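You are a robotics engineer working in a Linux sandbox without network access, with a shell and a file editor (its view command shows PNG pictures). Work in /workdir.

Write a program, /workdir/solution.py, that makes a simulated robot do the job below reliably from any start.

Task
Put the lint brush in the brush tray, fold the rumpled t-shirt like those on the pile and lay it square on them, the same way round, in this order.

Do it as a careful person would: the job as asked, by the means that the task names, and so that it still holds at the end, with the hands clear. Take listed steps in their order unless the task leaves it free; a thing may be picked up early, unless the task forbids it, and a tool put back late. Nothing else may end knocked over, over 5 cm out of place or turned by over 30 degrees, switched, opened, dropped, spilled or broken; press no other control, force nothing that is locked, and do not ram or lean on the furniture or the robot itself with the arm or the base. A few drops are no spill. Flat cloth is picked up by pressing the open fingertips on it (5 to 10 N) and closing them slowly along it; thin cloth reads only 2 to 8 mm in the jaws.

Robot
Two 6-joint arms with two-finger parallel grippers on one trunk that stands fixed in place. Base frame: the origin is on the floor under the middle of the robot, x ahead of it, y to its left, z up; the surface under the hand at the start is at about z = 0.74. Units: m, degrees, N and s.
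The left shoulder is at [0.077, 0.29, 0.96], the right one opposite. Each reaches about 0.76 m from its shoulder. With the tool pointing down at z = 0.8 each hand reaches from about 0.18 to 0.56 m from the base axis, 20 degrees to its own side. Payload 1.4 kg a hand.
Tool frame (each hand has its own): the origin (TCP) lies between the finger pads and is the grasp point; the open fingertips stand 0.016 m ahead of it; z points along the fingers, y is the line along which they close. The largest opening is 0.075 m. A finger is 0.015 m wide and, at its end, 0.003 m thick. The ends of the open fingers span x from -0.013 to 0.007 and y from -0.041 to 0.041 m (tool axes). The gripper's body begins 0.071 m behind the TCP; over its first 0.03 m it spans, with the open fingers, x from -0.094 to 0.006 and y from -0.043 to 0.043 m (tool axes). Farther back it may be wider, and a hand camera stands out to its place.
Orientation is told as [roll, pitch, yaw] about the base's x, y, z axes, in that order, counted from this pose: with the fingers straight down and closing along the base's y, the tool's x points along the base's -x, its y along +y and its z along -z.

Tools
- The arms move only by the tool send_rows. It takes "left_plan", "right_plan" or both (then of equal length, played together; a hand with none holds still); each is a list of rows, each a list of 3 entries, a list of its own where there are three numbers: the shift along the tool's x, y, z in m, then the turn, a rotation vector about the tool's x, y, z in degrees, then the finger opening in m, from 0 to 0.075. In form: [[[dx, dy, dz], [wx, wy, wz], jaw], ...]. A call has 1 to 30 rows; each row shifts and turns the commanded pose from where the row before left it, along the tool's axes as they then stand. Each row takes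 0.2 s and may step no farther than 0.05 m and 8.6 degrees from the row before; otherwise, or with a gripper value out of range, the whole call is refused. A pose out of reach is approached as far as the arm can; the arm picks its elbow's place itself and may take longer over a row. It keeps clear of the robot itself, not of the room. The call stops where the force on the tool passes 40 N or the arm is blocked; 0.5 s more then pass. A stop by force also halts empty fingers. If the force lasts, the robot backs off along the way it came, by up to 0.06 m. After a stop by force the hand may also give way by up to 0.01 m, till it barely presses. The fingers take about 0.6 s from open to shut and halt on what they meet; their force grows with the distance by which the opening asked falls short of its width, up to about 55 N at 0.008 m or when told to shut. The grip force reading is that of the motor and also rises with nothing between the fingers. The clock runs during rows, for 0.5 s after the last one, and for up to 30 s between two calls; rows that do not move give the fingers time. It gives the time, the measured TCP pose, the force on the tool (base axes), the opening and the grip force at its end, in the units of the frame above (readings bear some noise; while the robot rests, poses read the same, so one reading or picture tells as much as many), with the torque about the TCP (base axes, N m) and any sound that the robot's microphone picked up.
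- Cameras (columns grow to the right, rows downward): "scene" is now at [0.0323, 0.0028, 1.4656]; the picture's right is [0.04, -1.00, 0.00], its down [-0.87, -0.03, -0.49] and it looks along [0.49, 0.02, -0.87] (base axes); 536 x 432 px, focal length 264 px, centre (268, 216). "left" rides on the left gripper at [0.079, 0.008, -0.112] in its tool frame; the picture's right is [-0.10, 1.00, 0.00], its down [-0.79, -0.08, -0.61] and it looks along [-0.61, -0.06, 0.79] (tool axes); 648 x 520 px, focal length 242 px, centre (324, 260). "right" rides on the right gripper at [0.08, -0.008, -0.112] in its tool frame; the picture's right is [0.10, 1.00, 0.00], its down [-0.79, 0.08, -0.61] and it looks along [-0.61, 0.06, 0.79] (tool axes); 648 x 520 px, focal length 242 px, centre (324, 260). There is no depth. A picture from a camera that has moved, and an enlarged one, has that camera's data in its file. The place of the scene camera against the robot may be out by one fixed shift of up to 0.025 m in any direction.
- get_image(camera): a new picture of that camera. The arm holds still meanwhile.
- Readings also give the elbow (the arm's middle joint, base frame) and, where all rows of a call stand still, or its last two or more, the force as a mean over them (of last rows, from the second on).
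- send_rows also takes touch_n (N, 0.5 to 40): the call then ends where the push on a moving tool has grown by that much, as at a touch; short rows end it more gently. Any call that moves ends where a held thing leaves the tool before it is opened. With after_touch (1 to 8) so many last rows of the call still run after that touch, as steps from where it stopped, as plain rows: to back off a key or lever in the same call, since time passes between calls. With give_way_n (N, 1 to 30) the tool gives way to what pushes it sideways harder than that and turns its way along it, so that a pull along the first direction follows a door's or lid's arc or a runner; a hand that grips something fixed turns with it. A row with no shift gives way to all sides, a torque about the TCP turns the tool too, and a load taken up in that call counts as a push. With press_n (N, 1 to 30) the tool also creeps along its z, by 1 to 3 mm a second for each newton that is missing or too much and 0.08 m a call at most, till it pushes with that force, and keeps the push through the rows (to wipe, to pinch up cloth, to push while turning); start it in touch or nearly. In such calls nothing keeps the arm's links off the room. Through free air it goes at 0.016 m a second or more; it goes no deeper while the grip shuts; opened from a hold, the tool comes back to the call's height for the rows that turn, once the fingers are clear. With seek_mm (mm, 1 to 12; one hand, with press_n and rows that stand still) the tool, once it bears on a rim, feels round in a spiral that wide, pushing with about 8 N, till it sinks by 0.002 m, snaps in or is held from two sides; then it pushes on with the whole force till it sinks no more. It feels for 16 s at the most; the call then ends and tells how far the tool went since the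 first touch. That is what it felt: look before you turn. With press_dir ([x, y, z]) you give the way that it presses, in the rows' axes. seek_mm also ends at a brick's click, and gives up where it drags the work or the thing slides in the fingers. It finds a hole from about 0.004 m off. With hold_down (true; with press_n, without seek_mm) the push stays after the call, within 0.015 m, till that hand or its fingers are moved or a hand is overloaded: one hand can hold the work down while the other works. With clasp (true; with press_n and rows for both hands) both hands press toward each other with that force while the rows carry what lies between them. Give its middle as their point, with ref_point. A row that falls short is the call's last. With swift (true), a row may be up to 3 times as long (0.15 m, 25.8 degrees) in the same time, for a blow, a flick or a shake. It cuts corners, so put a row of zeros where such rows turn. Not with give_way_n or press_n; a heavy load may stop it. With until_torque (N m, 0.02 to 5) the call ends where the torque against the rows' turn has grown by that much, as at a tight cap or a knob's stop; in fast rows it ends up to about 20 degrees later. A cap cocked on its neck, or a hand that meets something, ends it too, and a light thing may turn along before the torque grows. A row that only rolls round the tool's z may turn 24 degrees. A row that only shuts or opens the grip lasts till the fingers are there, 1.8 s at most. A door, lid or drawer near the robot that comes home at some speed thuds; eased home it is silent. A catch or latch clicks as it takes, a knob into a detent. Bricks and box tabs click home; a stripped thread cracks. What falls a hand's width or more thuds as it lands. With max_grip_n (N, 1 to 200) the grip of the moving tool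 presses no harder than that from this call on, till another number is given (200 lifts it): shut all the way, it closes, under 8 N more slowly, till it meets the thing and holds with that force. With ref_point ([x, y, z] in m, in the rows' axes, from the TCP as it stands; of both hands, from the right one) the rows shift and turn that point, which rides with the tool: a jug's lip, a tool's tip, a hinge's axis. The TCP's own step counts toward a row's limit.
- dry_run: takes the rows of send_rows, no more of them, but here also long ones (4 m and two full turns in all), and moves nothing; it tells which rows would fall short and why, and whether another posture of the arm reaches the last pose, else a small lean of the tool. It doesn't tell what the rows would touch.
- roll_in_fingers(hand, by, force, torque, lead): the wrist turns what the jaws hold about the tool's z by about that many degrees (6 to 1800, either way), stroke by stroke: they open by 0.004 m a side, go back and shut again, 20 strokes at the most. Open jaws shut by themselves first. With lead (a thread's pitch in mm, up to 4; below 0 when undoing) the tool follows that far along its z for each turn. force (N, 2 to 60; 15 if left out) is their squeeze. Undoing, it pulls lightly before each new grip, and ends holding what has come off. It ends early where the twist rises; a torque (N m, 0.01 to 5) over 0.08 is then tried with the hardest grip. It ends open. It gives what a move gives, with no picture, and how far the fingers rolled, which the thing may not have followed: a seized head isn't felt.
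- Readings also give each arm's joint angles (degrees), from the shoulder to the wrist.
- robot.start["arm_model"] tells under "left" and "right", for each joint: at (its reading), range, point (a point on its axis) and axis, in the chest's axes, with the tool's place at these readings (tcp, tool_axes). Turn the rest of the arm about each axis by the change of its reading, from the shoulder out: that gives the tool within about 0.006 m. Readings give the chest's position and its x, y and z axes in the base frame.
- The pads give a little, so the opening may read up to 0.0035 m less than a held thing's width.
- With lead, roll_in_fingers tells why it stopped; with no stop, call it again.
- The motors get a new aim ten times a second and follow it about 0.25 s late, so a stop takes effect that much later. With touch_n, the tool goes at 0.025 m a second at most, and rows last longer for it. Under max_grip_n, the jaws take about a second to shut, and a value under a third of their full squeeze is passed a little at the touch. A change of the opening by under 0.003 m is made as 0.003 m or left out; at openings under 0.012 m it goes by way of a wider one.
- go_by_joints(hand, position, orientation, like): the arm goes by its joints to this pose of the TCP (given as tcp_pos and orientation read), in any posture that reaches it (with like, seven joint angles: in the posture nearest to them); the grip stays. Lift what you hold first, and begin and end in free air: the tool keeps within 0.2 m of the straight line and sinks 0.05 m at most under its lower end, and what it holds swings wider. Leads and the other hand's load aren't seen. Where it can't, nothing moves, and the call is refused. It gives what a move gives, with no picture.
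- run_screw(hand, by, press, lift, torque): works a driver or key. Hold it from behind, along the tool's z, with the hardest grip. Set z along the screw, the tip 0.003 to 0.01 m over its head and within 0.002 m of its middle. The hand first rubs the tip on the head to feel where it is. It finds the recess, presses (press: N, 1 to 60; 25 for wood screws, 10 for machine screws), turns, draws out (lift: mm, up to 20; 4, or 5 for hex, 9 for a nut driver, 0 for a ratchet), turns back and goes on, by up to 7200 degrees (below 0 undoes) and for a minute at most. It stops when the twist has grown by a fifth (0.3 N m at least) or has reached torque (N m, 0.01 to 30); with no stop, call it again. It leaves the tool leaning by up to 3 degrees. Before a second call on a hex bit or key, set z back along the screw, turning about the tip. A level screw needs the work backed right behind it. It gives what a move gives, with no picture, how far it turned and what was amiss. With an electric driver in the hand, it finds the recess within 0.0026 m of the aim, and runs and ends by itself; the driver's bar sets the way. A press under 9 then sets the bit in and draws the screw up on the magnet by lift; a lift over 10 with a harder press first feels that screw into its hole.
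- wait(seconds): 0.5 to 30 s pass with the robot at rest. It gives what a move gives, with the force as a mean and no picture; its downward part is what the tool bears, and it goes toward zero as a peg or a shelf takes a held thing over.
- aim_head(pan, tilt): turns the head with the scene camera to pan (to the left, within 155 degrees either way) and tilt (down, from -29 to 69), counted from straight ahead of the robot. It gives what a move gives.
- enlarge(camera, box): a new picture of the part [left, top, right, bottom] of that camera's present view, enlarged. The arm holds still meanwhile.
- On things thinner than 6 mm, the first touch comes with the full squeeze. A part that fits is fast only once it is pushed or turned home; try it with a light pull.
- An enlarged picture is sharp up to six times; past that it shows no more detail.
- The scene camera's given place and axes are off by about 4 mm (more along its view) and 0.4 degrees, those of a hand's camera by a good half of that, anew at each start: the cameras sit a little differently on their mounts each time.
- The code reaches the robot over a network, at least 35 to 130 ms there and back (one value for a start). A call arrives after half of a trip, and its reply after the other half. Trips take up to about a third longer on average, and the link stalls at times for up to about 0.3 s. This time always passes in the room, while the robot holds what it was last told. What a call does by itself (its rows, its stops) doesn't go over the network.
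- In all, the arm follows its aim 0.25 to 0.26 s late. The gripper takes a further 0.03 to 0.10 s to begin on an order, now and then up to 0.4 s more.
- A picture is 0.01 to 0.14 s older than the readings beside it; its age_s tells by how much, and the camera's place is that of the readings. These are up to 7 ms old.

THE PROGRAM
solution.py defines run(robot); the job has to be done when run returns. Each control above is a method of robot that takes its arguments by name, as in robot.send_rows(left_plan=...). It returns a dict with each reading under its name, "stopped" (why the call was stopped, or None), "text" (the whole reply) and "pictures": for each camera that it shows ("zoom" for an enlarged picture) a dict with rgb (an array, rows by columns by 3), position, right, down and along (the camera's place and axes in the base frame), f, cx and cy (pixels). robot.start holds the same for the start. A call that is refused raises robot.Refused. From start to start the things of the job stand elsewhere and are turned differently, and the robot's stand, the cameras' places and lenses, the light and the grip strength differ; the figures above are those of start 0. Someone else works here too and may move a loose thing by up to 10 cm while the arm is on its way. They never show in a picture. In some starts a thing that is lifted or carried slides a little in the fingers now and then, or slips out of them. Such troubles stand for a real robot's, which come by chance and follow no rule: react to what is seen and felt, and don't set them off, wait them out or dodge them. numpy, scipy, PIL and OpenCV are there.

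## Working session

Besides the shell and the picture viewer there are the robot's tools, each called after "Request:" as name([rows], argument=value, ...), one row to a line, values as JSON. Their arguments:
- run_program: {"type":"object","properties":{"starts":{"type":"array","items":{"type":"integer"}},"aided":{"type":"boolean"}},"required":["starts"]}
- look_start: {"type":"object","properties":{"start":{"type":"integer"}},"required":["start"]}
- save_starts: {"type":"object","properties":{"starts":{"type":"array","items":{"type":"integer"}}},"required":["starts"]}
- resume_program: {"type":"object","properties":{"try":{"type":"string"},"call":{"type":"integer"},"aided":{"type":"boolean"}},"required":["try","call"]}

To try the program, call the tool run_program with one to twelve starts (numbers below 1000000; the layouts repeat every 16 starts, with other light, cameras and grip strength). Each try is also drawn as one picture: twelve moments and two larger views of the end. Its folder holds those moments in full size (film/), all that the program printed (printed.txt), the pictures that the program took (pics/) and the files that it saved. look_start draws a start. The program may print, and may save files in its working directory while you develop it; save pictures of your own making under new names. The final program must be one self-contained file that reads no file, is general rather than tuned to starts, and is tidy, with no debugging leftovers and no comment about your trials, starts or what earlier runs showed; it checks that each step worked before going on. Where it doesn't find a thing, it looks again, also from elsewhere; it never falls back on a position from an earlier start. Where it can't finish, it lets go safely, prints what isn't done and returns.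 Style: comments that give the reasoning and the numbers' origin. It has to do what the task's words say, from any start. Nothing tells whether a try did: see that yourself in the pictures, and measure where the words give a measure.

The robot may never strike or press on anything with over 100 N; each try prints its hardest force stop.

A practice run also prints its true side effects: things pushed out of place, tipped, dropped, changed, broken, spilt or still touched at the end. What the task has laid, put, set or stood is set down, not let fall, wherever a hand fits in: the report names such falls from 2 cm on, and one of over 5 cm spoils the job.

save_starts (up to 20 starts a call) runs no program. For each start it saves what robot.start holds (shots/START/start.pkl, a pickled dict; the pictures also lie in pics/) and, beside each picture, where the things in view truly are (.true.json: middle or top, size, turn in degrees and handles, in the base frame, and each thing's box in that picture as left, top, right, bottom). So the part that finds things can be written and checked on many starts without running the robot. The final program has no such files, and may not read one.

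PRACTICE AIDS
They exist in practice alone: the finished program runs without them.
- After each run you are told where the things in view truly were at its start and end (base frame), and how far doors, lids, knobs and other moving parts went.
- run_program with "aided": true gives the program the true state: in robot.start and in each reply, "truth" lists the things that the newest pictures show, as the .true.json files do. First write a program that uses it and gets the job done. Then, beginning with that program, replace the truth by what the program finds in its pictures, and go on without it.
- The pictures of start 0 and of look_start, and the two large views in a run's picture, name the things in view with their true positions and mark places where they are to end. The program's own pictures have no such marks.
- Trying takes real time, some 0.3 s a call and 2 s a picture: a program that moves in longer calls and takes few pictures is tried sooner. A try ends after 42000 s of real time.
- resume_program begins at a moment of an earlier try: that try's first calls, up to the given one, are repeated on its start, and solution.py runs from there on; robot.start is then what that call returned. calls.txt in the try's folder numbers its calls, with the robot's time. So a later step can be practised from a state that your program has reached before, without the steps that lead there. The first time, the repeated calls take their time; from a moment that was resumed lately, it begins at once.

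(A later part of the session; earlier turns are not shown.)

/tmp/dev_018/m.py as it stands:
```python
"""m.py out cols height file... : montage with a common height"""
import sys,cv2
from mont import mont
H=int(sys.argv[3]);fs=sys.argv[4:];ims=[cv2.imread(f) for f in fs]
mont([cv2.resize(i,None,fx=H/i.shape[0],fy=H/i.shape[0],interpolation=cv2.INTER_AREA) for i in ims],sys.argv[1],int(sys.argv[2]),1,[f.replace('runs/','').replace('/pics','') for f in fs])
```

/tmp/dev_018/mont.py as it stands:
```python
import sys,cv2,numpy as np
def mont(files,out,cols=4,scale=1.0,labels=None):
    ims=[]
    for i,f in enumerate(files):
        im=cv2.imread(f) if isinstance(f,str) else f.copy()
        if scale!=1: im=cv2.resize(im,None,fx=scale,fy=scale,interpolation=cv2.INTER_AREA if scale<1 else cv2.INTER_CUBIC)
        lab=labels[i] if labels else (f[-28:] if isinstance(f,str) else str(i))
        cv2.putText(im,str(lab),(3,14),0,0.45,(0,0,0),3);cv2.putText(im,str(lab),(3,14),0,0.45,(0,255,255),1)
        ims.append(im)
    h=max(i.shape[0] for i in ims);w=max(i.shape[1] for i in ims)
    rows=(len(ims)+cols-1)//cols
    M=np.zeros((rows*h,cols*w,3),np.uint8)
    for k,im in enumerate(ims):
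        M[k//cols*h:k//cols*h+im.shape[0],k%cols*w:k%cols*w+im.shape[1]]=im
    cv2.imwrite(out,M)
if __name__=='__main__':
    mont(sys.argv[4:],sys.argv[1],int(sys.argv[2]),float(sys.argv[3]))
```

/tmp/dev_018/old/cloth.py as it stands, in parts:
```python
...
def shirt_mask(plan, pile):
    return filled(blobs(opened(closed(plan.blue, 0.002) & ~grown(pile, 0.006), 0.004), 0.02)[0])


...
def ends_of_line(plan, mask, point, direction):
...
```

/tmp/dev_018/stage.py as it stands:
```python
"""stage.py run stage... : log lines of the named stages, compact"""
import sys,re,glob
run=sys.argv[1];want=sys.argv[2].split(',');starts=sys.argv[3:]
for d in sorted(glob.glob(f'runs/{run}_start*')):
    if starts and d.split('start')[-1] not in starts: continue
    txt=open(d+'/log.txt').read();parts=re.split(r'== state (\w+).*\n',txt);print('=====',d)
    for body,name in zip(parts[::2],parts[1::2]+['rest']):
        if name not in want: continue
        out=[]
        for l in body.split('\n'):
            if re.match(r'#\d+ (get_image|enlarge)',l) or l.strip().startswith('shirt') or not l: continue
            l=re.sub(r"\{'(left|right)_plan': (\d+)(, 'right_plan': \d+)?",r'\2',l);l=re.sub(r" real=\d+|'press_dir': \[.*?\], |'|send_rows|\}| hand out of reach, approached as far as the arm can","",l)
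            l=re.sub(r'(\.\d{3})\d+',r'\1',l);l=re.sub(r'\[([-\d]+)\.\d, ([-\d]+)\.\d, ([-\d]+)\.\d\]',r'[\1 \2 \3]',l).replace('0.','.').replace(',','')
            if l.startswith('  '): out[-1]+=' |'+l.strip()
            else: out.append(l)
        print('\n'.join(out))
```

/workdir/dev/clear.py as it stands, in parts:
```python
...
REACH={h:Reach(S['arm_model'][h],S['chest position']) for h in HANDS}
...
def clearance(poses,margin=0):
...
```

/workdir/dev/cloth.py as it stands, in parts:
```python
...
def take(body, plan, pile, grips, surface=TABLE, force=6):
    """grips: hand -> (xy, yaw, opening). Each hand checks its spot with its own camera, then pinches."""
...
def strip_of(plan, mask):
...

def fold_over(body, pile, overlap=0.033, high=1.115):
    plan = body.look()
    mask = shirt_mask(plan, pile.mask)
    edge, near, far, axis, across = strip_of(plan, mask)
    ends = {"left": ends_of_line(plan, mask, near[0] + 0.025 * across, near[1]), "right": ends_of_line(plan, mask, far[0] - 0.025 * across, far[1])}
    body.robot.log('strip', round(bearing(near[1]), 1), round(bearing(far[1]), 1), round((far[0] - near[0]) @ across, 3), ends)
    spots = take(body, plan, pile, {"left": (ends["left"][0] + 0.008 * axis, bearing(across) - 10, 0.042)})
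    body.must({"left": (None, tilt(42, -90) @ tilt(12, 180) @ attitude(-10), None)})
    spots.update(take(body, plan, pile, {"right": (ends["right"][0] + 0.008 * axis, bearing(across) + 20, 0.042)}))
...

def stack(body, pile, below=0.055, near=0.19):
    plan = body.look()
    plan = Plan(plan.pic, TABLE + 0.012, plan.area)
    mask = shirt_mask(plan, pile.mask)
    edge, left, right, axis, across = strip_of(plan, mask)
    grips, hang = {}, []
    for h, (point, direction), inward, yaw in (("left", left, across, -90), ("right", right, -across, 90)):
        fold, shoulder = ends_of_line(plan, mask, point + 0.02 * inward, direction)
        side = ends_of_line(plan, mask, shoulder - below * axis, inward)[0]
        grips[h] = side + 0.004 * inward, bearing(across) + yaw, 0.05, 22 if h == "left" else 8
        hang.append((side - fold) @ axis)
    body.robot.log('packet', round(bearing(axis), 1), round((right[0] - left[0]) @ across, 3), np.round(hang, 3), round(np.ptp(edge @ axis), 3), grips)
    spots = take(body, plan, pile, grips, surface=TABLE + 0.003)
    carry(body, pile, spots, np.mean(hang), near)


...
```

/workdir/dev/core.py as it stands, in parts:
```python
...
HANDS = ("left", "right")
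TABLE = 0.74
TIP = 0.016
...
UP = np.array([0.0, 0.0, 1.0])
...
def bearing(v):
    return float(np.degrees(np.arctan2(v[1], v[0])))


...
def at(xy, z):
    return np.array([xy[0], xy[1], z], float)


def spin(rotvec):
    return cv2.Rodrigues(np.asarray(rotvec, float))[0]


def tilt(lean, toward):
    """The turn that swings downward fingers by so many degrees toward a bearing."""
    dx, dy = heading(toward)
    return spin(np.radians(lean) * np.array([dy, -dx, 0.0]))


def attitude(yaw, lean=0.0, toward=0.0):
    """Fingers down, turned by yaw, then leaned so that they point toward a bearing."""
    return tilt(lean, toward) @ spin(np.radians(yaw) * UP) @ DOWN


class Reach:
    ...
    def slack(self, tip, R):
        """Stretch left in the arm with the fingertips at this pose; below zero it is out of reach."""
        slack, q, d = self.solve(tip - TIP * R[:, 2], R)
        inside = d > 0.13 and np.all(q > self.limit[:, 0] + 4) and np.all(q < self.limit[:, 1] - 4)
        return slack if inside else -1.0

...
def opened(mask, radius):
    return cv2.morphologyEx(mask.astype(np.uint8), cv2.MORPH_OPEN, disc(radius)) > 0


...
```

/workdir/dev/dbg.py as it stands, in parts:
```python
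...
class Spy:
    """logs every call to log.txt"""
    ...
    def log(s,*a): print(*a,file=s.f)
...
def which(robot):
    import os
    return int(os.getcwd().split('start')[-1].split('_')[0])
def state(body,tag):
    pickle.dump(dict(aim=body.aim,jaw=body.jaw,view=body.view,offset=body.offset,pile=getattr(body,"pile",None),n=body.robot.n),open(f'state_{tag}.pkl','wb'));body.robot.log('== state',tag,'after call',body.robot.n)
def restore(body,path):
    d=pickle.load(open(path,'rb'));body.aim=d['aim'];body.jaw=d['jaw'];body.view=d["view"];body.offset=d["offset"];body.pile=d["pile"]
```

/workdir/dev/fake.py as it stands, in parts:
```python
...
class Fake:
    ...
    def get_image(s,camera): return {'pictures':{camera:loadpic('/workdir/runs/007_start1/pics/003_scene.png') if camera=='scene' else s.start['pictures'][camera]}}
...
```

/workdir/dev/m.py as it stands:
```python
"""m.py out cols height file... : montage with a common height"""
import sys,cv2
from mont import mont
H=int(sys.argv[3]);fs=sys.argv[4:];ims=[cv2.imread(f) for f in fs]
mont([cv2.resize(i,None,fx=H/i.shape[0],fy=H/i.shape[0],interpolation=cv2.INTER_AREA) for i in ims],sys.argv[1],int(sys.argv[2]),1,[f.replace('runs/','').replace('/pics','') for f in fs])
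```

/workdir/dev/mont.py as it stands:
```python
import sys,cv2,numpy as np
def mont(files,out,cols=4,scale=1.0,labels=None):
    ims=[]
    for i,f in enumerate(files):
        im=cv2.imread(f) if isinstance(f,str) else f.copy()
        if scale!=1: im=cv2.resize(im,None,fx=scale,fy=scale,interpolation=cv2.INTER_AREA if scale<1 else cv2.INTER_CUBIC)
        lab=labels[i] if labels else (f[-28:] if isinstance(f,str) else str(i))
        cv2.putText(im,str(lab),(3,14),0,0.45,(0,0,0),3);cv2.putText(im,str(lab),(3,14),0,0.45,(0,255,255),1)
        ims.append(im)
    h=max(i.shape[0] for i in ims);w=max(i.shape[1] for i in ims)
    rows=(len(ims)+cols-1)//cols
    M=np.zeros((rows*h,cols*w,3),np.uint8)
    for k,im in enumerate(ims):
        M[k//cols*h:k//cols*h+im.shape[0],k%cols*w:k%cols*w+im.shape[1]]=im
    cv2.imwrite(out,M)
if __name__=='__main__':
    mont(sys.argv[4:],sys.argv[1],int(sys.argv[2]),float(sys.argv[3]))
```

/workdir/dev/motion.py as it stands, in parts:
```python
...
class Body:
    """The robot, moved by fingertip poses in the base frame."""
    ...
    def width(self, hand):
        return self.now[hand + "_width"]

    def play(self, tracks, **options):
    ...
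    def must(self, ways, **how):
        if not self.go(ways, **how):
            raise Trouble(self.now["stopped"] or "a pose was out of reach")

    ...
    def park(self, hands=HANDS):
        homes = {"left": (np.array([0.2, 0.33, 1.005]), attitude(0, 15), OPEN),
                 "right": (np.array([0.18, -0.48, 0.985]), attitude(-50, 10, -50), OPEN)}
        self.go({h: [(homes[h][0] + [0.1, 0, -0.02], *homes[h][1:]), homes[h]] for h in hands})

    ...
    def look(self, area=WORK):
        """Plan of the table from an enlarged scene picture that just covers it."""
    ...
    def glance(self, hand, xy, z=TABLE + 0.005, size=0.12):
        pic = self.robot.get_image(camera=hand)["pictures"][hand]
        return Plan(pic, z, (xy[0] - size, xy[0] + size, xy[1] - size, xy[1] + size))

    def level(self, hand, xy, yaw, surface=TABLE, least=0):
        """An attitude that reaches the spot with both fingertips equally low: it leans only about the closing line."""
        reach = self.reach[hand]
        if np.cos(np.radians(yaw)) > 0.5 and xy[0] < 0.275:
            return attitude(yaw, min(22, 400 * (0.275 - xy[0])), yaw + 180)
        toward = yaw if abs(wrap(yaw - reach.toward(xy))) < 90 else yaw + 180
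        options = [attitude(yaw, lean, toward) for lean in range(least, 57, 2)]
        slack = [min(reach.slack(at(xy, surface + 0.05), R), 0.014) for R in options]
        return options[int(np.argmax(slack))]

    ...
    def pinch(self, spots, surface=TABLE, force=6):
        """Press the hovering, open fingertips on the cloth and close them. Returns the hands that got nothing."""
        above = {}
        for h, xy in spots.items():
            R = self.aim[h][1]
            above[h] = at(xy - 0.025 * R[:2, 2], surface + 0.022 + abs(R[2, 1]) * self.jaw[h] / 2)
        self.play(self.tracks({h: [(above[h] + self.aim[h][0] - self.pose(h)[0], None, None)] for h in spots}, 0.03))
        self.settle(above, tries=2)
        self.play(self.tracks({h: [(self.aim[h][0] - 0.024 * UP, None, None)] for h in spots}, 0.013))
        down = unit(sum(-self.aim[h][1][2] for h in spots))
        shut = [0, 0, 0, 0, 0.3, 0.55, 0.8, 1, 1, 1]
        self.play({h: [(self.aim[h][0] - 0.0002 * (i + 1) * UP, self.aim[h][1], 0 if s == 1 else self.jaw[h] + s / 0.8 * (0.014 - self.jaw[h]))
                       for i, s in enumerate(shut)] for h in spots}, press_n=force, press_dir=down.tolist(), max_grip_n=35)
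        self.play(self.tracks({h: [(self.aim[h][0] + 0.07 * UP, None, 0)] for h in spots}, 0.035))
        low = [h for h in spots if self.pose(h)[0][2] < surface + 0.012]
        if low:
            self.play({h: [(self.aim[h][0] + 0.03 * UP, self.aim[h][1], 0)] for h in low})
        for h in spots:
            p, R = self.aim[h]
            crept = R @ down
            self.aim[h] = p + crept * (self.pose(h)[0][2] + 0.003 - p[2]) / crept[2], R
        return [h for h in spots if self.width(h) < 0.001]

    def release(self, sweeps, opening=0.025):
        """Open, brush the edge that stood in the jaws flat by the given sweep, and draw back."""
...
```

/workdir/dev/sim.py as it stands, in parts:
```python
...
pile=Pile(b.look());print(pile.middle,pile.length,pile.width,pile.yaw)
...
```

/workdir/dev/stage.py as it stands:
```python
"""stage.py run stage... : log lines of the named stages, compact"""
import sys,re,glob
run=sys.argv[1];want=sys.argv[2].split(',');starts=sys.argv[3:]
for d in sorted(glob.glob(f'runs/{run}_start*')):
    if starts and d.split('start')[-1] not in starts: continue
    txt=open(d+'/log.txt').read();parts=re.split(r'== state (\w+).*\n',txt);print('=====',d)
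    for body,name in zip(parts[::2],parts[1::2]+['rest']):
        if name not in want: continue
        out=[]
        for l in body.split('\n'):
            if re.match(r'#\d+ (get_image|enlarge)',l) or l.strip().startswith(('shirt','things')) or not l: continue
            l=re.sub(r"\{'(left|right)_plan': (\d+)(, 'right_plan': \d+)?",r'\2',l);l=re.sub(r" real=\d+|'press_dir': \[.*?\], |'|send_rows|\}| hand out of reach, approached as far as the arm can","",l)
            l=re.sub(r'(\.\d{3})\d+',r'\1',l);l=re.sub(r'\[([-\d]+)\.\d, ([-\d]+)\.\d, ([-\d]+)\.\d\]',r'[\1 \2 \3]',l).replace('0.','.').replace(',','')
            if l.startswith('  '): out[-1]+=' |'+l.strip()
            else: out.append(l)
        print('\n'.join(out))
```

```bash
cd /workdir/dev && cat > /tmp/a.py <<'E'
import sys;sys.path.insert(0,'/workdir/dev')
from clear import *
r=REACH['left'];print(r.base,r.shoulder,r.upper,r.fore,r.neck,r.tool,r.limit)
far=(np.array([.18,-.48,1.0]),attitude(-50,10,-50))
for spot in[(.255,-.215),(.27,-.215),(.255,-.19),(.28,-.19)]:
  print(spot)
  for yaw in list(range(-190,-130,10))+list(range(-50,50,10)):
    out=[]
    for toward in(yaw,yaw+180):
      for lean in range(0,50,2):
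        R=attitude(yaw,lean,toward);tip=at(spot,TABLE+.004)
        s=r.slack(tip,R)
        if s>.006:
            c=clearance({'left':(tip-TIP*R[:,2],R),'right':far});out.append((toward,lean,round(s,3),round(c[0],3),c[1]));break
    print('  ',yaw,round(r.slack(tip,attitude(yaw)),3),out)
E
python3 /tmp/a.py
```

```text
[0.0601 0.3001] [0.02003921 0.96      ] 0.26400299240728303 0.25219480565626246 0.07404791908970555 [ 4.40287798e-02 -5.29666303e-06  1.66318597e-01] [[ -88.   88.]
 [   2.  178.]
 [-118.  118.]]
(0.255, -0.215)
   -190 -1.0 [(-10, 10, np.float64(0.024), np.float64(0.003), 'left rail2-platform')]
   -180 -0.002 [(0, 8, np.float64(0.007), np.float64(0.005), 'left rail2-platform')]
   -170 -0.01 []
   -160 -0.017 []
   -150 -0.025 []
   -140 -0.032 [(-140, 28, np.float64(0.007), np.float64(0.075), 'right base-table')]
   -50 -0.058 [(-50, 16, np.float64(0.01), np.float64(0.022), 'left cam-platform')]
   -40 -0.055 [(-40, 16, np.float64(0.008), np.float64(0.008), 'left cam-platform')]
   -30 -0.051 [(-30, 18, np.float64(0.013), np.float64(-0.006), 'left cam-platform')]
   -20 -0.046 [(-20, 18, np.float64(0.008), np.float64(-0.008), 'left cam-platform')]
   -10 -0.04 [(-10, 20, np.float64(0.007), np.float64(-0.008), 'left cam-platform')]
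   0 -0.033 [(0, 26, np.float64(0.007), np.float64(-0.008), 'left cam-platform')]
   10 -0.026 []
   20 -0.018 []
   30 -0.011 []
   40 -0.003 [(220, 10, np.float64(0.007), np.float64(0.052), 'left cam-platform')]
(0.27, -0.215)
   -190 -1.0 [(-10, 18, np.float64(0.034), np.float64(-0.005), 'left neck-platform')]
   -180 -0.006 [(0, 10, np.float64(0.006), np.float64(0.016), 'left rail2-platform')]
   -170 -0.014 []
   -160 -0.022 []
   -150 -0.029 []
   -140 -0.036 [(-140, 36, np.float64(0.006), np.float64(0.06), 'left cam-table')]
   -50 -0.063 [(-50, 18, np.float64(0.014), np.float64(0.035), 'left cam-platform')]
   -40 -0.061 [(-40, 18, np.float64(0.011), np.float64(0.021), 'left cam-platform')]
   -30 -0.057 [(-30, 18, np.float64(0.008), np.float64(0.009), 'left cam-platform')]
   -20 -0.052 [(-20, 20, np.float64(0.009), np.float64(-0.003), 'left cam-platform')]
   -10 -0.046 [(-10, 22, np.float64(0.007), np.float64(-0.008), 'left cam-platform')]
   0 -0.04 [(0, 28, np.float64(0.006), np.float64(-0.008), 'left cam-platform')]
   10 -0.032 []
   20 -0.025 []
   30 -0.017 []
   40 -0.01 [(220, 22, np.float64(0.007), np.float64(0.065), 'left rail2-table')]
(0.255, -0.19)
   -190 -1.0 [(-10, 14, np.float64(0.055), np.float64(-0.004), 'left hand-platform')]
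   -180 0.022 [(-180, 0, np.float64(0.022), np.float64(0.018), 'left rail2-platform'), (0, 0, np.float64(0.022), np.float64(0.018), 'left rail2-platform')]
   -170 0.014 [(-170, 0, np.float64(0.014), np.float64(0.019), 'left rail2-platform'), (10, 0, np.float64(0.014), np.float64(0.019), 'left rail2-platform')]
   -160 0.007 [(-160, 0, np.float64(0.007), np.float64(0.023), 'left rail2-platform'), (20, 0, np.float64(0.007), np.float64(0.023), 'left rail2-platform')]
   -150 -0.001 [(-150, 10, np.float64(0.007), np.float64(0.044), 'left rail2-platform')]
   -140 -0.008 [(-140, 10, np.float64(0.007), np.float64(0.048), 'left rail-platform')]
   -50 -0.035 [(-50, 10, np.float64(0.008), np.float64(0.03), 'left cam-platform')]
   -40 -0.032 [(-40, 10, np.float64(0.008), np.float64(0.017), 'left cam-platform')]
   -30 -0.028 [(-30, 10, np.float64(0.008), np.float64(0.007), 'left cam-platform')]
   -20 -0.023 [(-20, 10, np.float64(0.008), np.float64(-0.0), 'left cam-platform')]
   -10 -0.017 [(-10, 10, np.float64(0.008), np.float64(-0.005), 'left cam-platform')]
   0 -0.011 [(0, 10, np.float64(0.007), np.float64(-0.007), 'left cam-platform')]
   10 -0.003 [(10, 10, np.float64(0.007), np.float64(-0.005), 'left cam-platform')]
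   20 0.004 [(20, 6, np.float64(0.006), np.float64(0.007), 'left cam-platform')]
   30 0.012 [(30, 0, np.float64(0.012), np.float64(0.026), 'left cam-platform'), (210, 0, np.float64(0.012), np.float64(0.026), 'left cam-platform')]
   40 0.019 [(40, 0, np.float64(0.019), np.float64(0.034), 'left cam-platform'), (220, 0, np.float64(0.019), np.float64(0.034), 'left cam-platform')]
(0.28, -0.19)
   -190 -1.0 [(-10, 32, np.float64(0.077), np.float64(-0.03), 'left neck-platform')]
   -180 0.014 [(-180, 0, np.float64(0.014), np.float64(0.043), 'left rail2-platform'), (0, 0, np.float64(0.014), np.float64(0.043), 'left rail2-platform')]
   -170 0.007 [(-170, 0, np.float64(0.007), np.float64(0.044), 'left rail2-platform'), (10, 0, np.float64(0.007), np.float64(0.044), 'left rail2-platform')]
   -160 -0.001 []
   -150 -0.009 []
   -140 -0.016 [(-140, 18, np.float64(0.007), np.float64(0.075), 'right base-table')]
   -50 -0.045 [(-50, 12, np.float64(0.007), np.float64(0.052), 'left cam-platform')]
   -40 -0.042 [(-40, 12, np.float64(0.006), np.float64(0.039), 'left cam-platform')]
   -30 -0.039 [(-30, 14, np.float64(0.013), np.float64(0.025), 'left cam-platform')]
   -20 -0.034 [(-20, 14, np.float64(0.011), np.float64(0.017), 'left cam-platform')]
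   -10 -0.028 [(-10, 14, np.float64(0.008), np.float64(0.012), 'left cam-platform')]
   0 -0.022 [(0, 16, np.float64(0.009), np.float64(0.007), 'left cam-platform')]
   10 -0.015 [(10, 20, np.float64(0.007), np.float64(0.002), 'left cam-platform')]
   20 -0.007 []
   30 0.0 []
   40 0.008 [(40, 0, np.float64(0.008), np.float64(0.059), 'left cam-platform'), (220, 0, np.float64(0.008), np.float64(0.059), 'left cam-platform')]
```

```bash
cd /workdir && python3 - <<'E'
import re
s=open('dev/cloth.py').read()
a=s.index('def fold_over');b=s.index('def stack')
s=s[:a]+'''def fold_over(body, pile, overlap=0.025, high=1.115):
    plan = body.look()
    mask = shirt_mask(plan, pile.mask)
    edge, near, far, axis, across = strip_of(plan, mask)
    ends = {"left": ends_of_line(plan, mask, near[0] + 0.025 * across, near[1]), "right": ends_of_line(plan, mask, far[0] - 0.025 * across, far[1])}
    body.robot.log('strip', round(bearing(near[1]), 1), round(bearing(far[1]), 1), round((far[0] - near[0]) @ across, 3), ends)
    spots = take(body, plan, pile, {"left": (ends["left"][0] + 0.009 * axis, 35, 0.046)})
    body.must({"left": (None, tilt(42, -90) @ tilt(12, 180) @ attitude(20), None)})
    spots.update(take(body, plan, pile, {"right": (ends["right"][0] + 0.009 * axis, bearing(across) + 15, 0.044)}))
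    length = np.mean([np.linalg.norm(b - a) for a, b in ends.values()])
    span = np.linalg.norm(spots["right"] - spots["left"]) + 0.006
    x = {"left": max(0.245, spots["left"][0])}
    x["right"] = x["left"] + span

    def go(stops, step, **how):
        body.must({h: [(np.array([x[h], y if np.isscalar(y) else y[h], z]), tilt(lean, 90) @ tilt(back, 180) @ attitude(-0.5 * lean - 15) if h == "left" else attitude(10, 25, 90), None)
                       for y, z, lean, back in stops] for h in HANDS}, step=step, **how)

    start = np.mean([s[1] for s in spots.values()])
    hem = start + length - (high - TABLE) + 0.03
    go([(start, 0.86, -40, 12), (start, high, -45, 0)], 0.04)
    body.robot.get_image(camera="scene")
    go([(start + 0.02, high - 0.005, -40, 0), (hem - 0.06, 0.82, -10, 15)], 0.04, rest=1)
    land = {}
    for h in HANDS:
        near_plan = body.glance(h, (x[h], hem), size=0.15)
        seen = near_plan.xy[opened(near_plan.blue, 0.004) & (np.abs(near_plan.xy[..., 0] - x[h] - (0.03 if h == "left" else -0.03)) < 0.025)]
        land[h] = (np.percentile(seen[:, 1], 99.5) if len(seen) else hem) + overlap - 0.012
    body.robot.log('hem', round(hem, 3), land)
    body.robot.get_image(camera="scene")
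    go([({h: land[h] - 0.02 for h in HANDS}, 0.79, -5, 15), (land, 0.772, 0, 15), (land, 0.758, 0, 15)], 0.025)
    body.release({h: 0.022 * Y for h in HANDS})
    body.park()


'''+s[b:]
open('dev/cloth.py','w').write(s)
m=open('dev/motion.py').read()
m=m.replace('''        if np.cos(np.radians(yaw)) > 0.5 and xy[0] < 0.275:
            return attitude(yaw, min(22, 400 * (0.275 - xy[0])), yaw + 180)
''','''        # The camera stands out 0.08 m from the fingers and has to stay clear of the platform.
        crowded = 0.192 + 0.08 * np.cos(np.radians(yaw)) - xy[0]
        if np.cos(np.radians(yaw)) > 0.5 and crowded > 0:
            return attitude(yaw, min(22, 400 * crowded), yaw + 180)
''')
m=m.replace('''        self.play({h: [(self.aim[h][0] - 0.0002 * (i + 1) * UP''','''        pressed = self.play({h: [(self.aim[h][0] - 0.0002 * (i + 1) * UP''')
m=m.replace("return [h for h in spots if self.width(h) < 0.001]","return [h for h in spots if not pressed or not 0.001 < self.width(h) < 0.025]")
open('dev/motion.py','w').write(m)
E
python3 dev/sim.py
cat > solution.py <<'E'
import sys;sys.path.insert(0,'/workdir/dev')
from cloth import *
import dbg,traceback
def run(robot):
    robot=dbg.Spy(robot);b=Body(robot);dbg.restore(b,'/workdir/runs/020_start4/state_strip.pkl');pile=b.pile
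    try:
        fold_over(b,pile);dbg.state(b,'packet')
        stack(b,pile,below=.04);dbg.state(b,'done')
    except Exception as e: print(repr(e),traceback.format_exc().split('\n')[-6:-3]);return
    b.look();b.look((.16,.62,-.6,-.2))
E
```

```text
[ 0.36881494 -0.389617  ] 0.3566902160644531 0.2831850891113281 0.8615261912345886
-- spread from call 1
-- turn from call 25
-- far from call 43
-- over from call 51
CLOSE call 64 0.011 Lrail2-Rcam 5 [[0.25, 0.11, 0.77], [0.49, 0.1, 0.77]]
CLOSE call 65 0.011 Lrail2-Rcam 3 [[0.25, 0.13, 0.77], [0.49, 0.12, 0.77]]
-- stack from call 67
177.6
```

```bash
cd /workdir && sed -i 's/else attitude(10, 25, 90), None)/else attitude(18, 25, 90), None)/' dev/cloth.py && python3 dev/sim.py
```

```text
[ 0.36881494 -0.389617  ] 0.3566902160644531 0.2831850891113281 0.8615261912345886
-- spread from call 1
-- turn from call 25
-- far from call 43
-- over from call 51
-- stack from call 67
177.6
```

Request:
resume_program(try="020_start4", call=108, aided=true)

```text
start 4: the program ran to its end; ended at 226 s after 23 calls; force stops 0; side effects: clean tee is still touched; picture: runs/021_start4/film.png
truly, at the start (base frame, m): lint brush middle [0.328, 0.245, 0.752], turned -20.0 degrees; cleanroom t-shirt middle [0.451, -0.041, 0.754], its own corners (two of the hem, then the upper outer ends) [[0.212, 0.164, 0.742], [0.201, -0.19, 0.764], [0.577, -0.237, 0.743], [0.594, 0.231, 0.747]], the middle of its top edge [0.597, -0.049, 0.77], 44% lying open; folded cleanroom t-shirt middle [0.367, -0.396, 0.769], turned -89.0 degrees; folded cleanroom t-shirt middle [0.385, -0.403, 0.749], turned -91.0 degrees
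truly, at the end (base frame, m): lint brush middle [0.744, -0.353, 0.756], turned -102.0 degrees; brush tray top [0.733, -0.345, 0.744], turned -102.0 degrees; cleanroom t-shirt middle [0.359, 0.067, 0.749], its own corners (two of the hem, then the upper outer ends) [[0.285, 0.421, 0.751], [0.444, 0.422, 0.757], [0.348, -0.102, 0.765], [0.409, -0.112, 0.746]], the middle of its top edge [0.354, -0.218, 0.762], 54% lying open; folded cleanroom t-shirt middle [0.367, -0.396, 0.769], turned -89.0 degrees; folded cleanroom t-shirt middle [0.385, -0.403, 0.749], turned -91.0 degrees
Trouble('the fingers got no cloth') ['  File "/workdir/dev/cloth.py", line 171, in fold_over', '    spots = take(body, plan, pile, {"left": (ends["left"][0] + 0.009 * axis, 35, 0.046)})', '  File "/workdir/dev/cloth.py", line 31, in take']
```

```bash
cd /workdir; python3 dev/stage.py 021 rest | cut -c1-330; ls runs/021_start4/pics; python3 dev/m.py view/a.png 3 450 runs/021_start4/pics/*left.png
```

```text
===== runs/021_start4
strip 91.8 88.5 .29 {left: (array([ .255 -.228]) array([.234 .440])) right: (array([ .477 -.226]) array([.496 .446 ]))
#2  18 t=204.9 |l [.254 -.216 .822] [-6 2 34] F [-0 2 0] w .046 g .0
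sight left [ .256 -.22 ] [-.008 -.004] .012
#4  2 t=205.9 |l [.248 -.221 .788] [-7 3 34] F [3 -7 1] w .046 g .0
#5  1 t=206.7 |l [.246 -.217 .777] [-6 3 34] F [1 -1 1] w .046 g .1
#6  2 t=208.1 !!left: row 2 (row 2: the arm would meet the robots body; short by .006 m and .0 degrees) |l [.247 -.219 .767] [-7 3 34] F [-1 5 6] w .045 g .7
#7  10 press_n: 6 max_grip_n: 35 t=208.9 !!left: row 1 (row 1: the arm would meet the robots body; short by .0 m and .0 degrees) |l [.247 -.219 .767] [-7 3 34] F [-1 5 4] w .045 g .1
#8  2 t=21.4 |l [.244 -.214 .811] [-5 2 34] F [7 -15 -1] w .0 g 27.3
#9  1 t=211.2 |l [.245 -.223 .820] [-5 5 34] F [-5 10 1] w .045 g .1
sight left [ .256 -.22 ] [-.008 -.002] .015
#11  2 t=212.4 |l [.248 -.216 .776] [-5 4 35] F [5 -8 0] w .045 g .0
#12  1 t=213.2 |l [.248 -.217 .779] [-5 4 35] F [-5 7 1] w .045 g .1
#13  2 t=214.1 |l [.249 -.220 .767] [-5 5 35] F [-1 0 3] w .045 g .8
#14  10 press_n: 8 max_grip_n: 35 t=216.9 !!left: row 7 (row 7: the arm would meet the robots body; short by .0 m and .0 degrees) |l [.247 -.221 .765] [-5 6 34] F [0 0 8] w .013 g 1.9
#15  2 t=218.0 |l [.245 -.212 .789] [-3 5 34] F [-2 5 -1] w .004 g 3.1
#16  1 t=219.0 |l [.249 -.214 .807] [-4 4 34] F [6 -12 -1] w .045 g .2
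sight left [ .256 -.22 ] [-.01  -.004] .019
#18  1 t=219.8 |l [.250 -.224 .803] [-6 4 34] F [-0 3 3] w .045 g .0
#19  1 t=22.8 |l [.245 -.213 .768] [-4 4 34] F [-2 5 -1] w .045 g .2
#20  1 t=221.5 |l [.251 -.225 .794] [-6 4 34] F [-6 13 1] w .045 g .0
#21  2 t=222.5 |l [.250 -.224 .771] [-5 4 34] F [-1 4 2] w .045 g .0
#22  10 press_n: 10 max_grip_n: 35 t=225.0 !!left: row 6 (row 6: the arm would meet the robots body; short by .0 m and .0 degrees) |l [.249 -.224 .765] [-5 5 34] F [-4 8 8] w .023 g 2.5
#23  2 t=226.2 |l [.249 -.22 .805] [-4 4 34] F [-4 12 0] w .003 g 48.8
133_zoom.json
133_zoom.png
135_left.json
135_left.png
143_left.json
143_left.png
150_left.json
150_left.png
```

View /workdir/view/a.png

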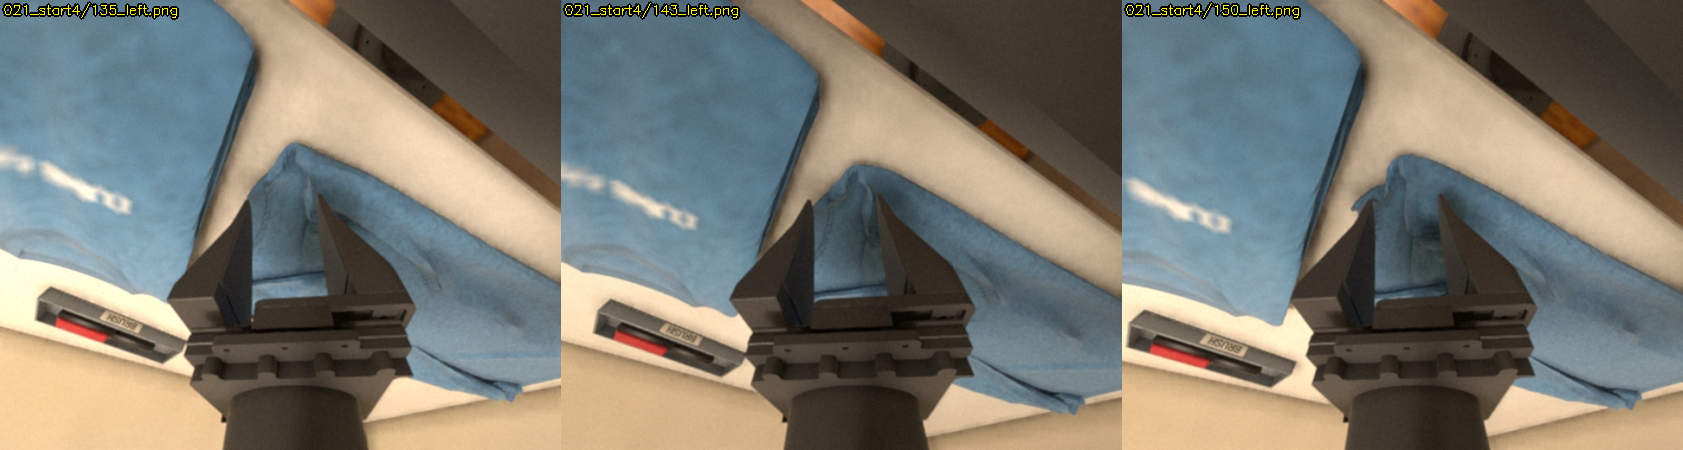

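```bash
cd /workdir && ls runs/019_start0; cat runs/019_start0/solution.py 2>/dev/null | head -60; head -c 1500 runs/019_start0/printed.txt; cat runs/019_start0/calls.txt | head -8
```

```text
calls.txt
film
film.png
pics
printed.txt
probe.pkl
solution.py
import sys;sys.path.insert(0,'/workdir/dev')
from cloth import *
import dbg,traceback,pickle,time
from clear import clearance
def rows_of(start,track):
    p,R=start;rows=[]
    for p2,R2 in track:
        rows.append([(R.T@(p2-p-TIP*(R2[:,2]-R[:,2]))).tolist(),Rotation.from_matrix(R.T@R2).as_rotvec(degrees=True).tolist(),0.04]);p,R=p2,R2
    return rows
def run(robot):
    n=dbg.which(robot);b=Body(robot);rng=np.random.default_rng(n)
    b.go({'left':(np.array([.33,.17,.98]),attitude(0),.04),'right':(np.array([.33,-.17,.98]),attitude(0),.04)})
    out=[];t0=time.time()
    def ok(h,p,R): return b.reach[h].slack(p,R)>.008
    while len(out)<500 and time.time()-t0<500:
        kind=n%3
        if kind==0:
            y=rng.uniform(-.24,.12);z=rng.choice([.75,.78,rng.uniform(.8,1.2)])
            pl=np.array([rng.uniform(.21,.32),y+rng.uniform(-.03,.03),z]);pr=pl+[rng.uniform(.2,.3),rng.uniform(-.05,.03),0]
            Rl=attitude(rng.uniform(-100,20),rng.uniform(0,45),rng.uniform(-200,100));Rr=attitude(rng.uniform(-20,100),rng.uniform(0,45),rng.uniform(-30,120))
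        elif kind==1:
            x=rng.uniform(.17,.35);z=rng.uniform(.95,1.2)
            pl=np.array([x,rng.uniform(-.29,-.2),z]);pr=pl+[rng.uniform(-.03,.03),-rng.uniform(.2,.28),0]
            Rl=attitude(rng.uniform(-110,0),rng.uniform(20,95),rng.uniform(-110,-60));Rr=attitude(rng.uniform(-100,20),rng.uniform(0,80),rng.uniform(-120,60))
        else:
            pl=np.array([rng.uniform(.17,.3),rng.uniform(-.1,.45),rng.uniform(.745,.85)]);pr=np.array([rng.uniform(.17,.3),rng.uniform(-.55,pl[1]-.15),rng.uniform(.745,.85)])
            Rl=attitude(rng.uniform(-100,100),rng.uniform(0,35),rng.uniform(-180,180));Rr=attitude(rng.uniform(-100,100),rng.uniform(0,35),rng.uniform(-180,180))
        goal={'left':(pl,Rl),'right':(pr,Rr)};tr={}
        for h in HANDS:
            p,R=b.aim[h];w=Rotation.from_matrix(R.T@goal[h][1]).as_rotvec()
            via=goal[h][0]+[.07,.06 if h=='left' else -.03,0]
            tr[h]=[(p+(via-p)*s,R@spin(w*s)) for s in np.arange(1,13)/12]+[(via+(goal[h][0]-via)*s,goal[h][1]) for s in np.arange(1,11)/10]
        if not all(ok(h,*q) for h in HANDS for q in tr[h]): continue
        try: r=robot.dry_run(**{h+'_plan':rows_of(b.aim[h],tr[h]) for h in HANDS})
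        except robot.Refused as e: r={'text':'REFUSED '+str(e)}
        out.append((tr,{k:v for k,v in r.items() if k!='pictures'}))
        if len(out)<6: print(r)
    print(len(out),time.time()-t0)
    pickle.dump(out,open('probe.pkl','wb'))
{'stopped': None, 'text': 'every row is in reach', 'every row is in reach': '', 'truth': [{'name': 'lint brush', 'centre': [0.439, 0.333, 0.752], 'size': [0.185, 0.048, 0.025], 'yaw': -24.0, 'tilt': 0, 'foot_top_z': [0.74, 0.765]}, {'name': 'brush tray', 'top': [0.726, -0.392, 0.744], 'size': [0.25, 0.1], 'yaw': -59.0}, {'name': 'cleanroom t-shirt', 'centre': [0.451, -0.041, 0.754], 'corners': [[0.212, 0.164, 0.742], [0.196, -0.188, 0.774], [0.568, -0.246, 0.744], [0.594, 0.231, 0.747]], 'top_z': 0.792, 'own_corners': [[0.212, 0.164, 0.742], [0.201, -0.19, 0.764], [0.577, -0.237, 0.743], [0.594, 0.231, 0.747]], 'lies_open': 0.44, 'neck': [0.597, -0.049, 0.77]}, {'name': 'folded cleanroom t-shirt', 'centre': [0.367, -0.396, 0.769], 'size': [0.286, 0.372, 0.02], 'yaw': -89.0, 'tilt': 0, 'foot_top_z': [0.76, 0.779]}, {'name': 'folded cleanroom t-shirt', 'centre': [0.385, -0.403, 0.749], 'size': [0.286, 0.372, 0.02], 'yaw': -91.0, 'tilt': 0, 'foot_top_z': [0.736, 0.762]}], 'pictures': {}}
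{'stopped': None, 'text': 'left hand would fall short: row 13, 14, 15, 16, 17, 21, 22 (row 13: the arm would meet the other arm; short by 0.006 m and 0.0 degrees; no clear posture reaches the last pose from here; it does with the tool turned by [0.0, 15.0, 2.0] degrees about the base axes)', 'left hand would fall short': 'row 13, 14, 15, 16, 17, 21, 22 (row 13: the arm would meet the other arm; short by 0.006 m and 0.0 degrees; no clear posture reaches the last pose from here; it does with the t1 1.0 s send_rows
2 1.1 s dry_run
3 1.2 s dry_run
4 1.2 s dry_run
5 1.3 s dry_run
6 1.4 s dry_run
7 1.4 s dry_run
8 1.5 s dry_run
```

```bash
cd /workdir && cat > solution.py <<'E'
import sys;sys.path.insert(0,'/workdir/dev')
from cloth import *
import dbg,traceback,pickle,time
def rows_of(start,track):
    p,R=start;rows=[]
    for p2,R2 in track:
        rows.append([(R.T@(p2-p-TIP*(R2[:,2]-R[:,2]))).tolist(),Rotation.from_matrix(R.T@R2).as_rotvec(degrees=True).tolist(),0.04]);p,R=p2,R2
    return rows
def run(robot):
    n=dbg.which(robot);b=Body(robot);rng=np.random.default_rng(n)
    b.park()
    b.go({'left':(np.array([.36,0,.95]),attitude(-30),.04)})
    out=[];t0=time.time();h='left'
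    def ok(h,p,R): return b.reach[h].slack(p,R)>.003
    while len(out)<500 and time.time()-t0<400:
        xy=np.array([rng.uniform(.2,.31),rng.uniform(-.28,-.15) if n<2 else rng.uniform(-.15,.42)])
        R1=attitude(rng.choice([rng.uniform(-110,50),rng.uniform(-185,50)]),rng.uniform(0,35),rng.uniform(-200,-20) if n<2 else rng.uniform(-180,180))
        p,R=b.aim[h];w=Rotation.from_matrix(R.T@R1).as_rotvec();via=at(xy+[.02,.02],.88)
        tr=[(p+(via-p)*s,R@spin(w*s)) for s in np.arange(1,11)/10]+[(at(xy,z),R1) for z in np.linspace(.85,.72,20)]
        if not all(ok(h,*q) for q in tr): continue
        try: r=robot.dry_run(left_plan=rows_of(b.aim[h],tr))
        except robot.Refused as e: r={'text':'REFUSED '+str(e)}
        out.append((tr,r['text']))
    print(len(out),time.time()-t0)
    pickle.dump(out,open('probe.pkl','wb'))
E
```

```text
(no output)
```

Request:
run_program(starts=[0,1,2], aided=true)

```text
start 0: the program ran to its end; ended at 32 s after 502 calls; force stops 0; side effects: none; picture: runs/022_start0/film.png
truly, at the start (base frame, m): lint brush middle [0.439, 0.333, 0.752], turned -24.0 degrees; brush tray top [0.726, -0.392, 0.744], turned -59.0 degrees; cleanroom t-shirt middle [0.451, -0.041, 0.754], its own corners (two of the hem, then the upper outer ends) [[0.212, 0.164, 0.742], [0.201, -0.19, 0.764], [0.577, -0.237, 0.743], [0.594, 0.231, 0.747]], the middle of its top edge [0.597, -0.049, 0.77], 44% lying open; folded cleanroom t-shirt middle [0.367, -0.396, 0.769], turned -89.0 degrees; folded cleanroom t-shirt middle [0.385, -0.403, 0.749], turned -91.0 degrees
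truly, at the end (base frame, m): lint brush middle [0.439, 0.333, 0.752], turned -24.0 degrees; brush tray top [0.726, -0.392, 0.744], turned -59.0 degrees; cleanroom t-shirt middle [0.451, -0.041, 0.754], its own corners (two of the hem, then the upper outer ends) [[0.212, 0.164, 0.742], [0.201, -0.19, 0.764], [0.577, -0.237, 0.743], [0.594, 0.231, 0.747]], the middle of its top edge [0.597, -0.049, 0.77], 44% lying open; folded cleanroom t-shirt middle [0.367, -0.396, 0.769], turned -89.0 degrees; folded cleanroom t-shirt middle [0.385, -0.403, 0.749], turned -91.0 degrees
500 71.02467346191406

start 1: the program ran to its end; ended at 37 s after 502 calls; force stops 0; side effects: none; picture: runs/022_start1/film.png
truly, at the start (base frame, m): lint brush middle [0.401, 0.337, 0.752], turned -8.0 degrees; brush tray top [0.686, -0.323, 0.744], turned -90.0 degrees; cleanroom t-shirt middle [0.451, -0.041, 0.754], its own corners (two of the hem, then the upper outer ends) [[0.212, 0.164, 0.742], [0.201, -0.19, 0.764], [0.577, -0.237, 0.743], [0.594, 0.231, 0.747]], the middle of its top edge [0.597, -0.049, 0.77], 44% lying open; folded cleanroom t-shirt middle [0.367, -0.396, 0.769], turned -89.0 degrees; folded cleanroom t-shirt middle [0.385, -0.403, 0.749], turned -91.0 degrees
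truly, at the end (base frame, m): lint brush middle [0.401, 0.337, 0.752], turned -8.0 degrees; brush tray top [0.686, -0.323, 0.744], turned -90.0 degrees; cleanroom t-shirt middle [0.451, -0.041, 0.754], its own corners (two of the hem, then the upper outer ends) [[0.212, 0.164, 0.742], [0.201, -0.19, 0.764], [0.577, -0.237, 0.743], [0.594, 0.231, 0.747]], the middle of its top edge [0.597, -0.049, 0.77], 44% lying open; folded cleanroom t-shirt middle [0.367, -0.396, 0.769], turned -89.0 degrees; folded cleanroom t-shirt middle [0.385, -0.403, 0.749], turned -91.0 degrees
500 73.51891589164734

start 2: the program ran to its end; ended at 69 s after 502 calls; force stops 0; side effects: none; picture: runs/022_start2/film.png
truly, at the start (base frame, m): lint brush middle [0.332, 0.304, 0.752], turned -35.0 degrees; brush tray top [0.738, -0.373, 0.744], turned -80.0 degrees; cleanroom t-shirt middle [0.451, -0.041, 0.754], its own corners (two of the hem, then the upper outer ends) [[0.212, 0.164, 0.742], [0.201, -0.19, 0.764], [0.577, -0.237, 0.743], [0.594, 0.231, 0.747]], the middle of its top edge [0.597, -0.049, 0.77], 44% lying open; folded cleanroom t-shirt middle [0.367, -0.396, 0.769], turned -89.0 degrees; folded cleanroom t-shirt middle [0.385, -0.403, 0.749], turned -91.0 degrees
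truly, at the end (base frame, m): lint brush middle [0.332, 0.304, 0.752], turned -35.0 degrees; brush tray top [0.738, -0.373, 0.744], turned -80.0 degrees; cleanroom t-shirt middle [0.451, -0.041, 0.754], its own corners (two of the hem, then the upper outer ends) [[0.212, 0.164, 0.742], [0.201, -0.19, 0.764], [0.577, -0.237, 0.743], [0.594, 0.231, 0.747]], the middle of its top edge [0.597, -0.049, 0.77], 44% lying open; folded cleanroom t-shirt middle [0.367, -0.396, 0.769], turned -89.0 degrees; folded cleanroom t-shirt middle [0.385, -0.403, 0.749], turned -91.0 degrees
500 86.8852310180664
```

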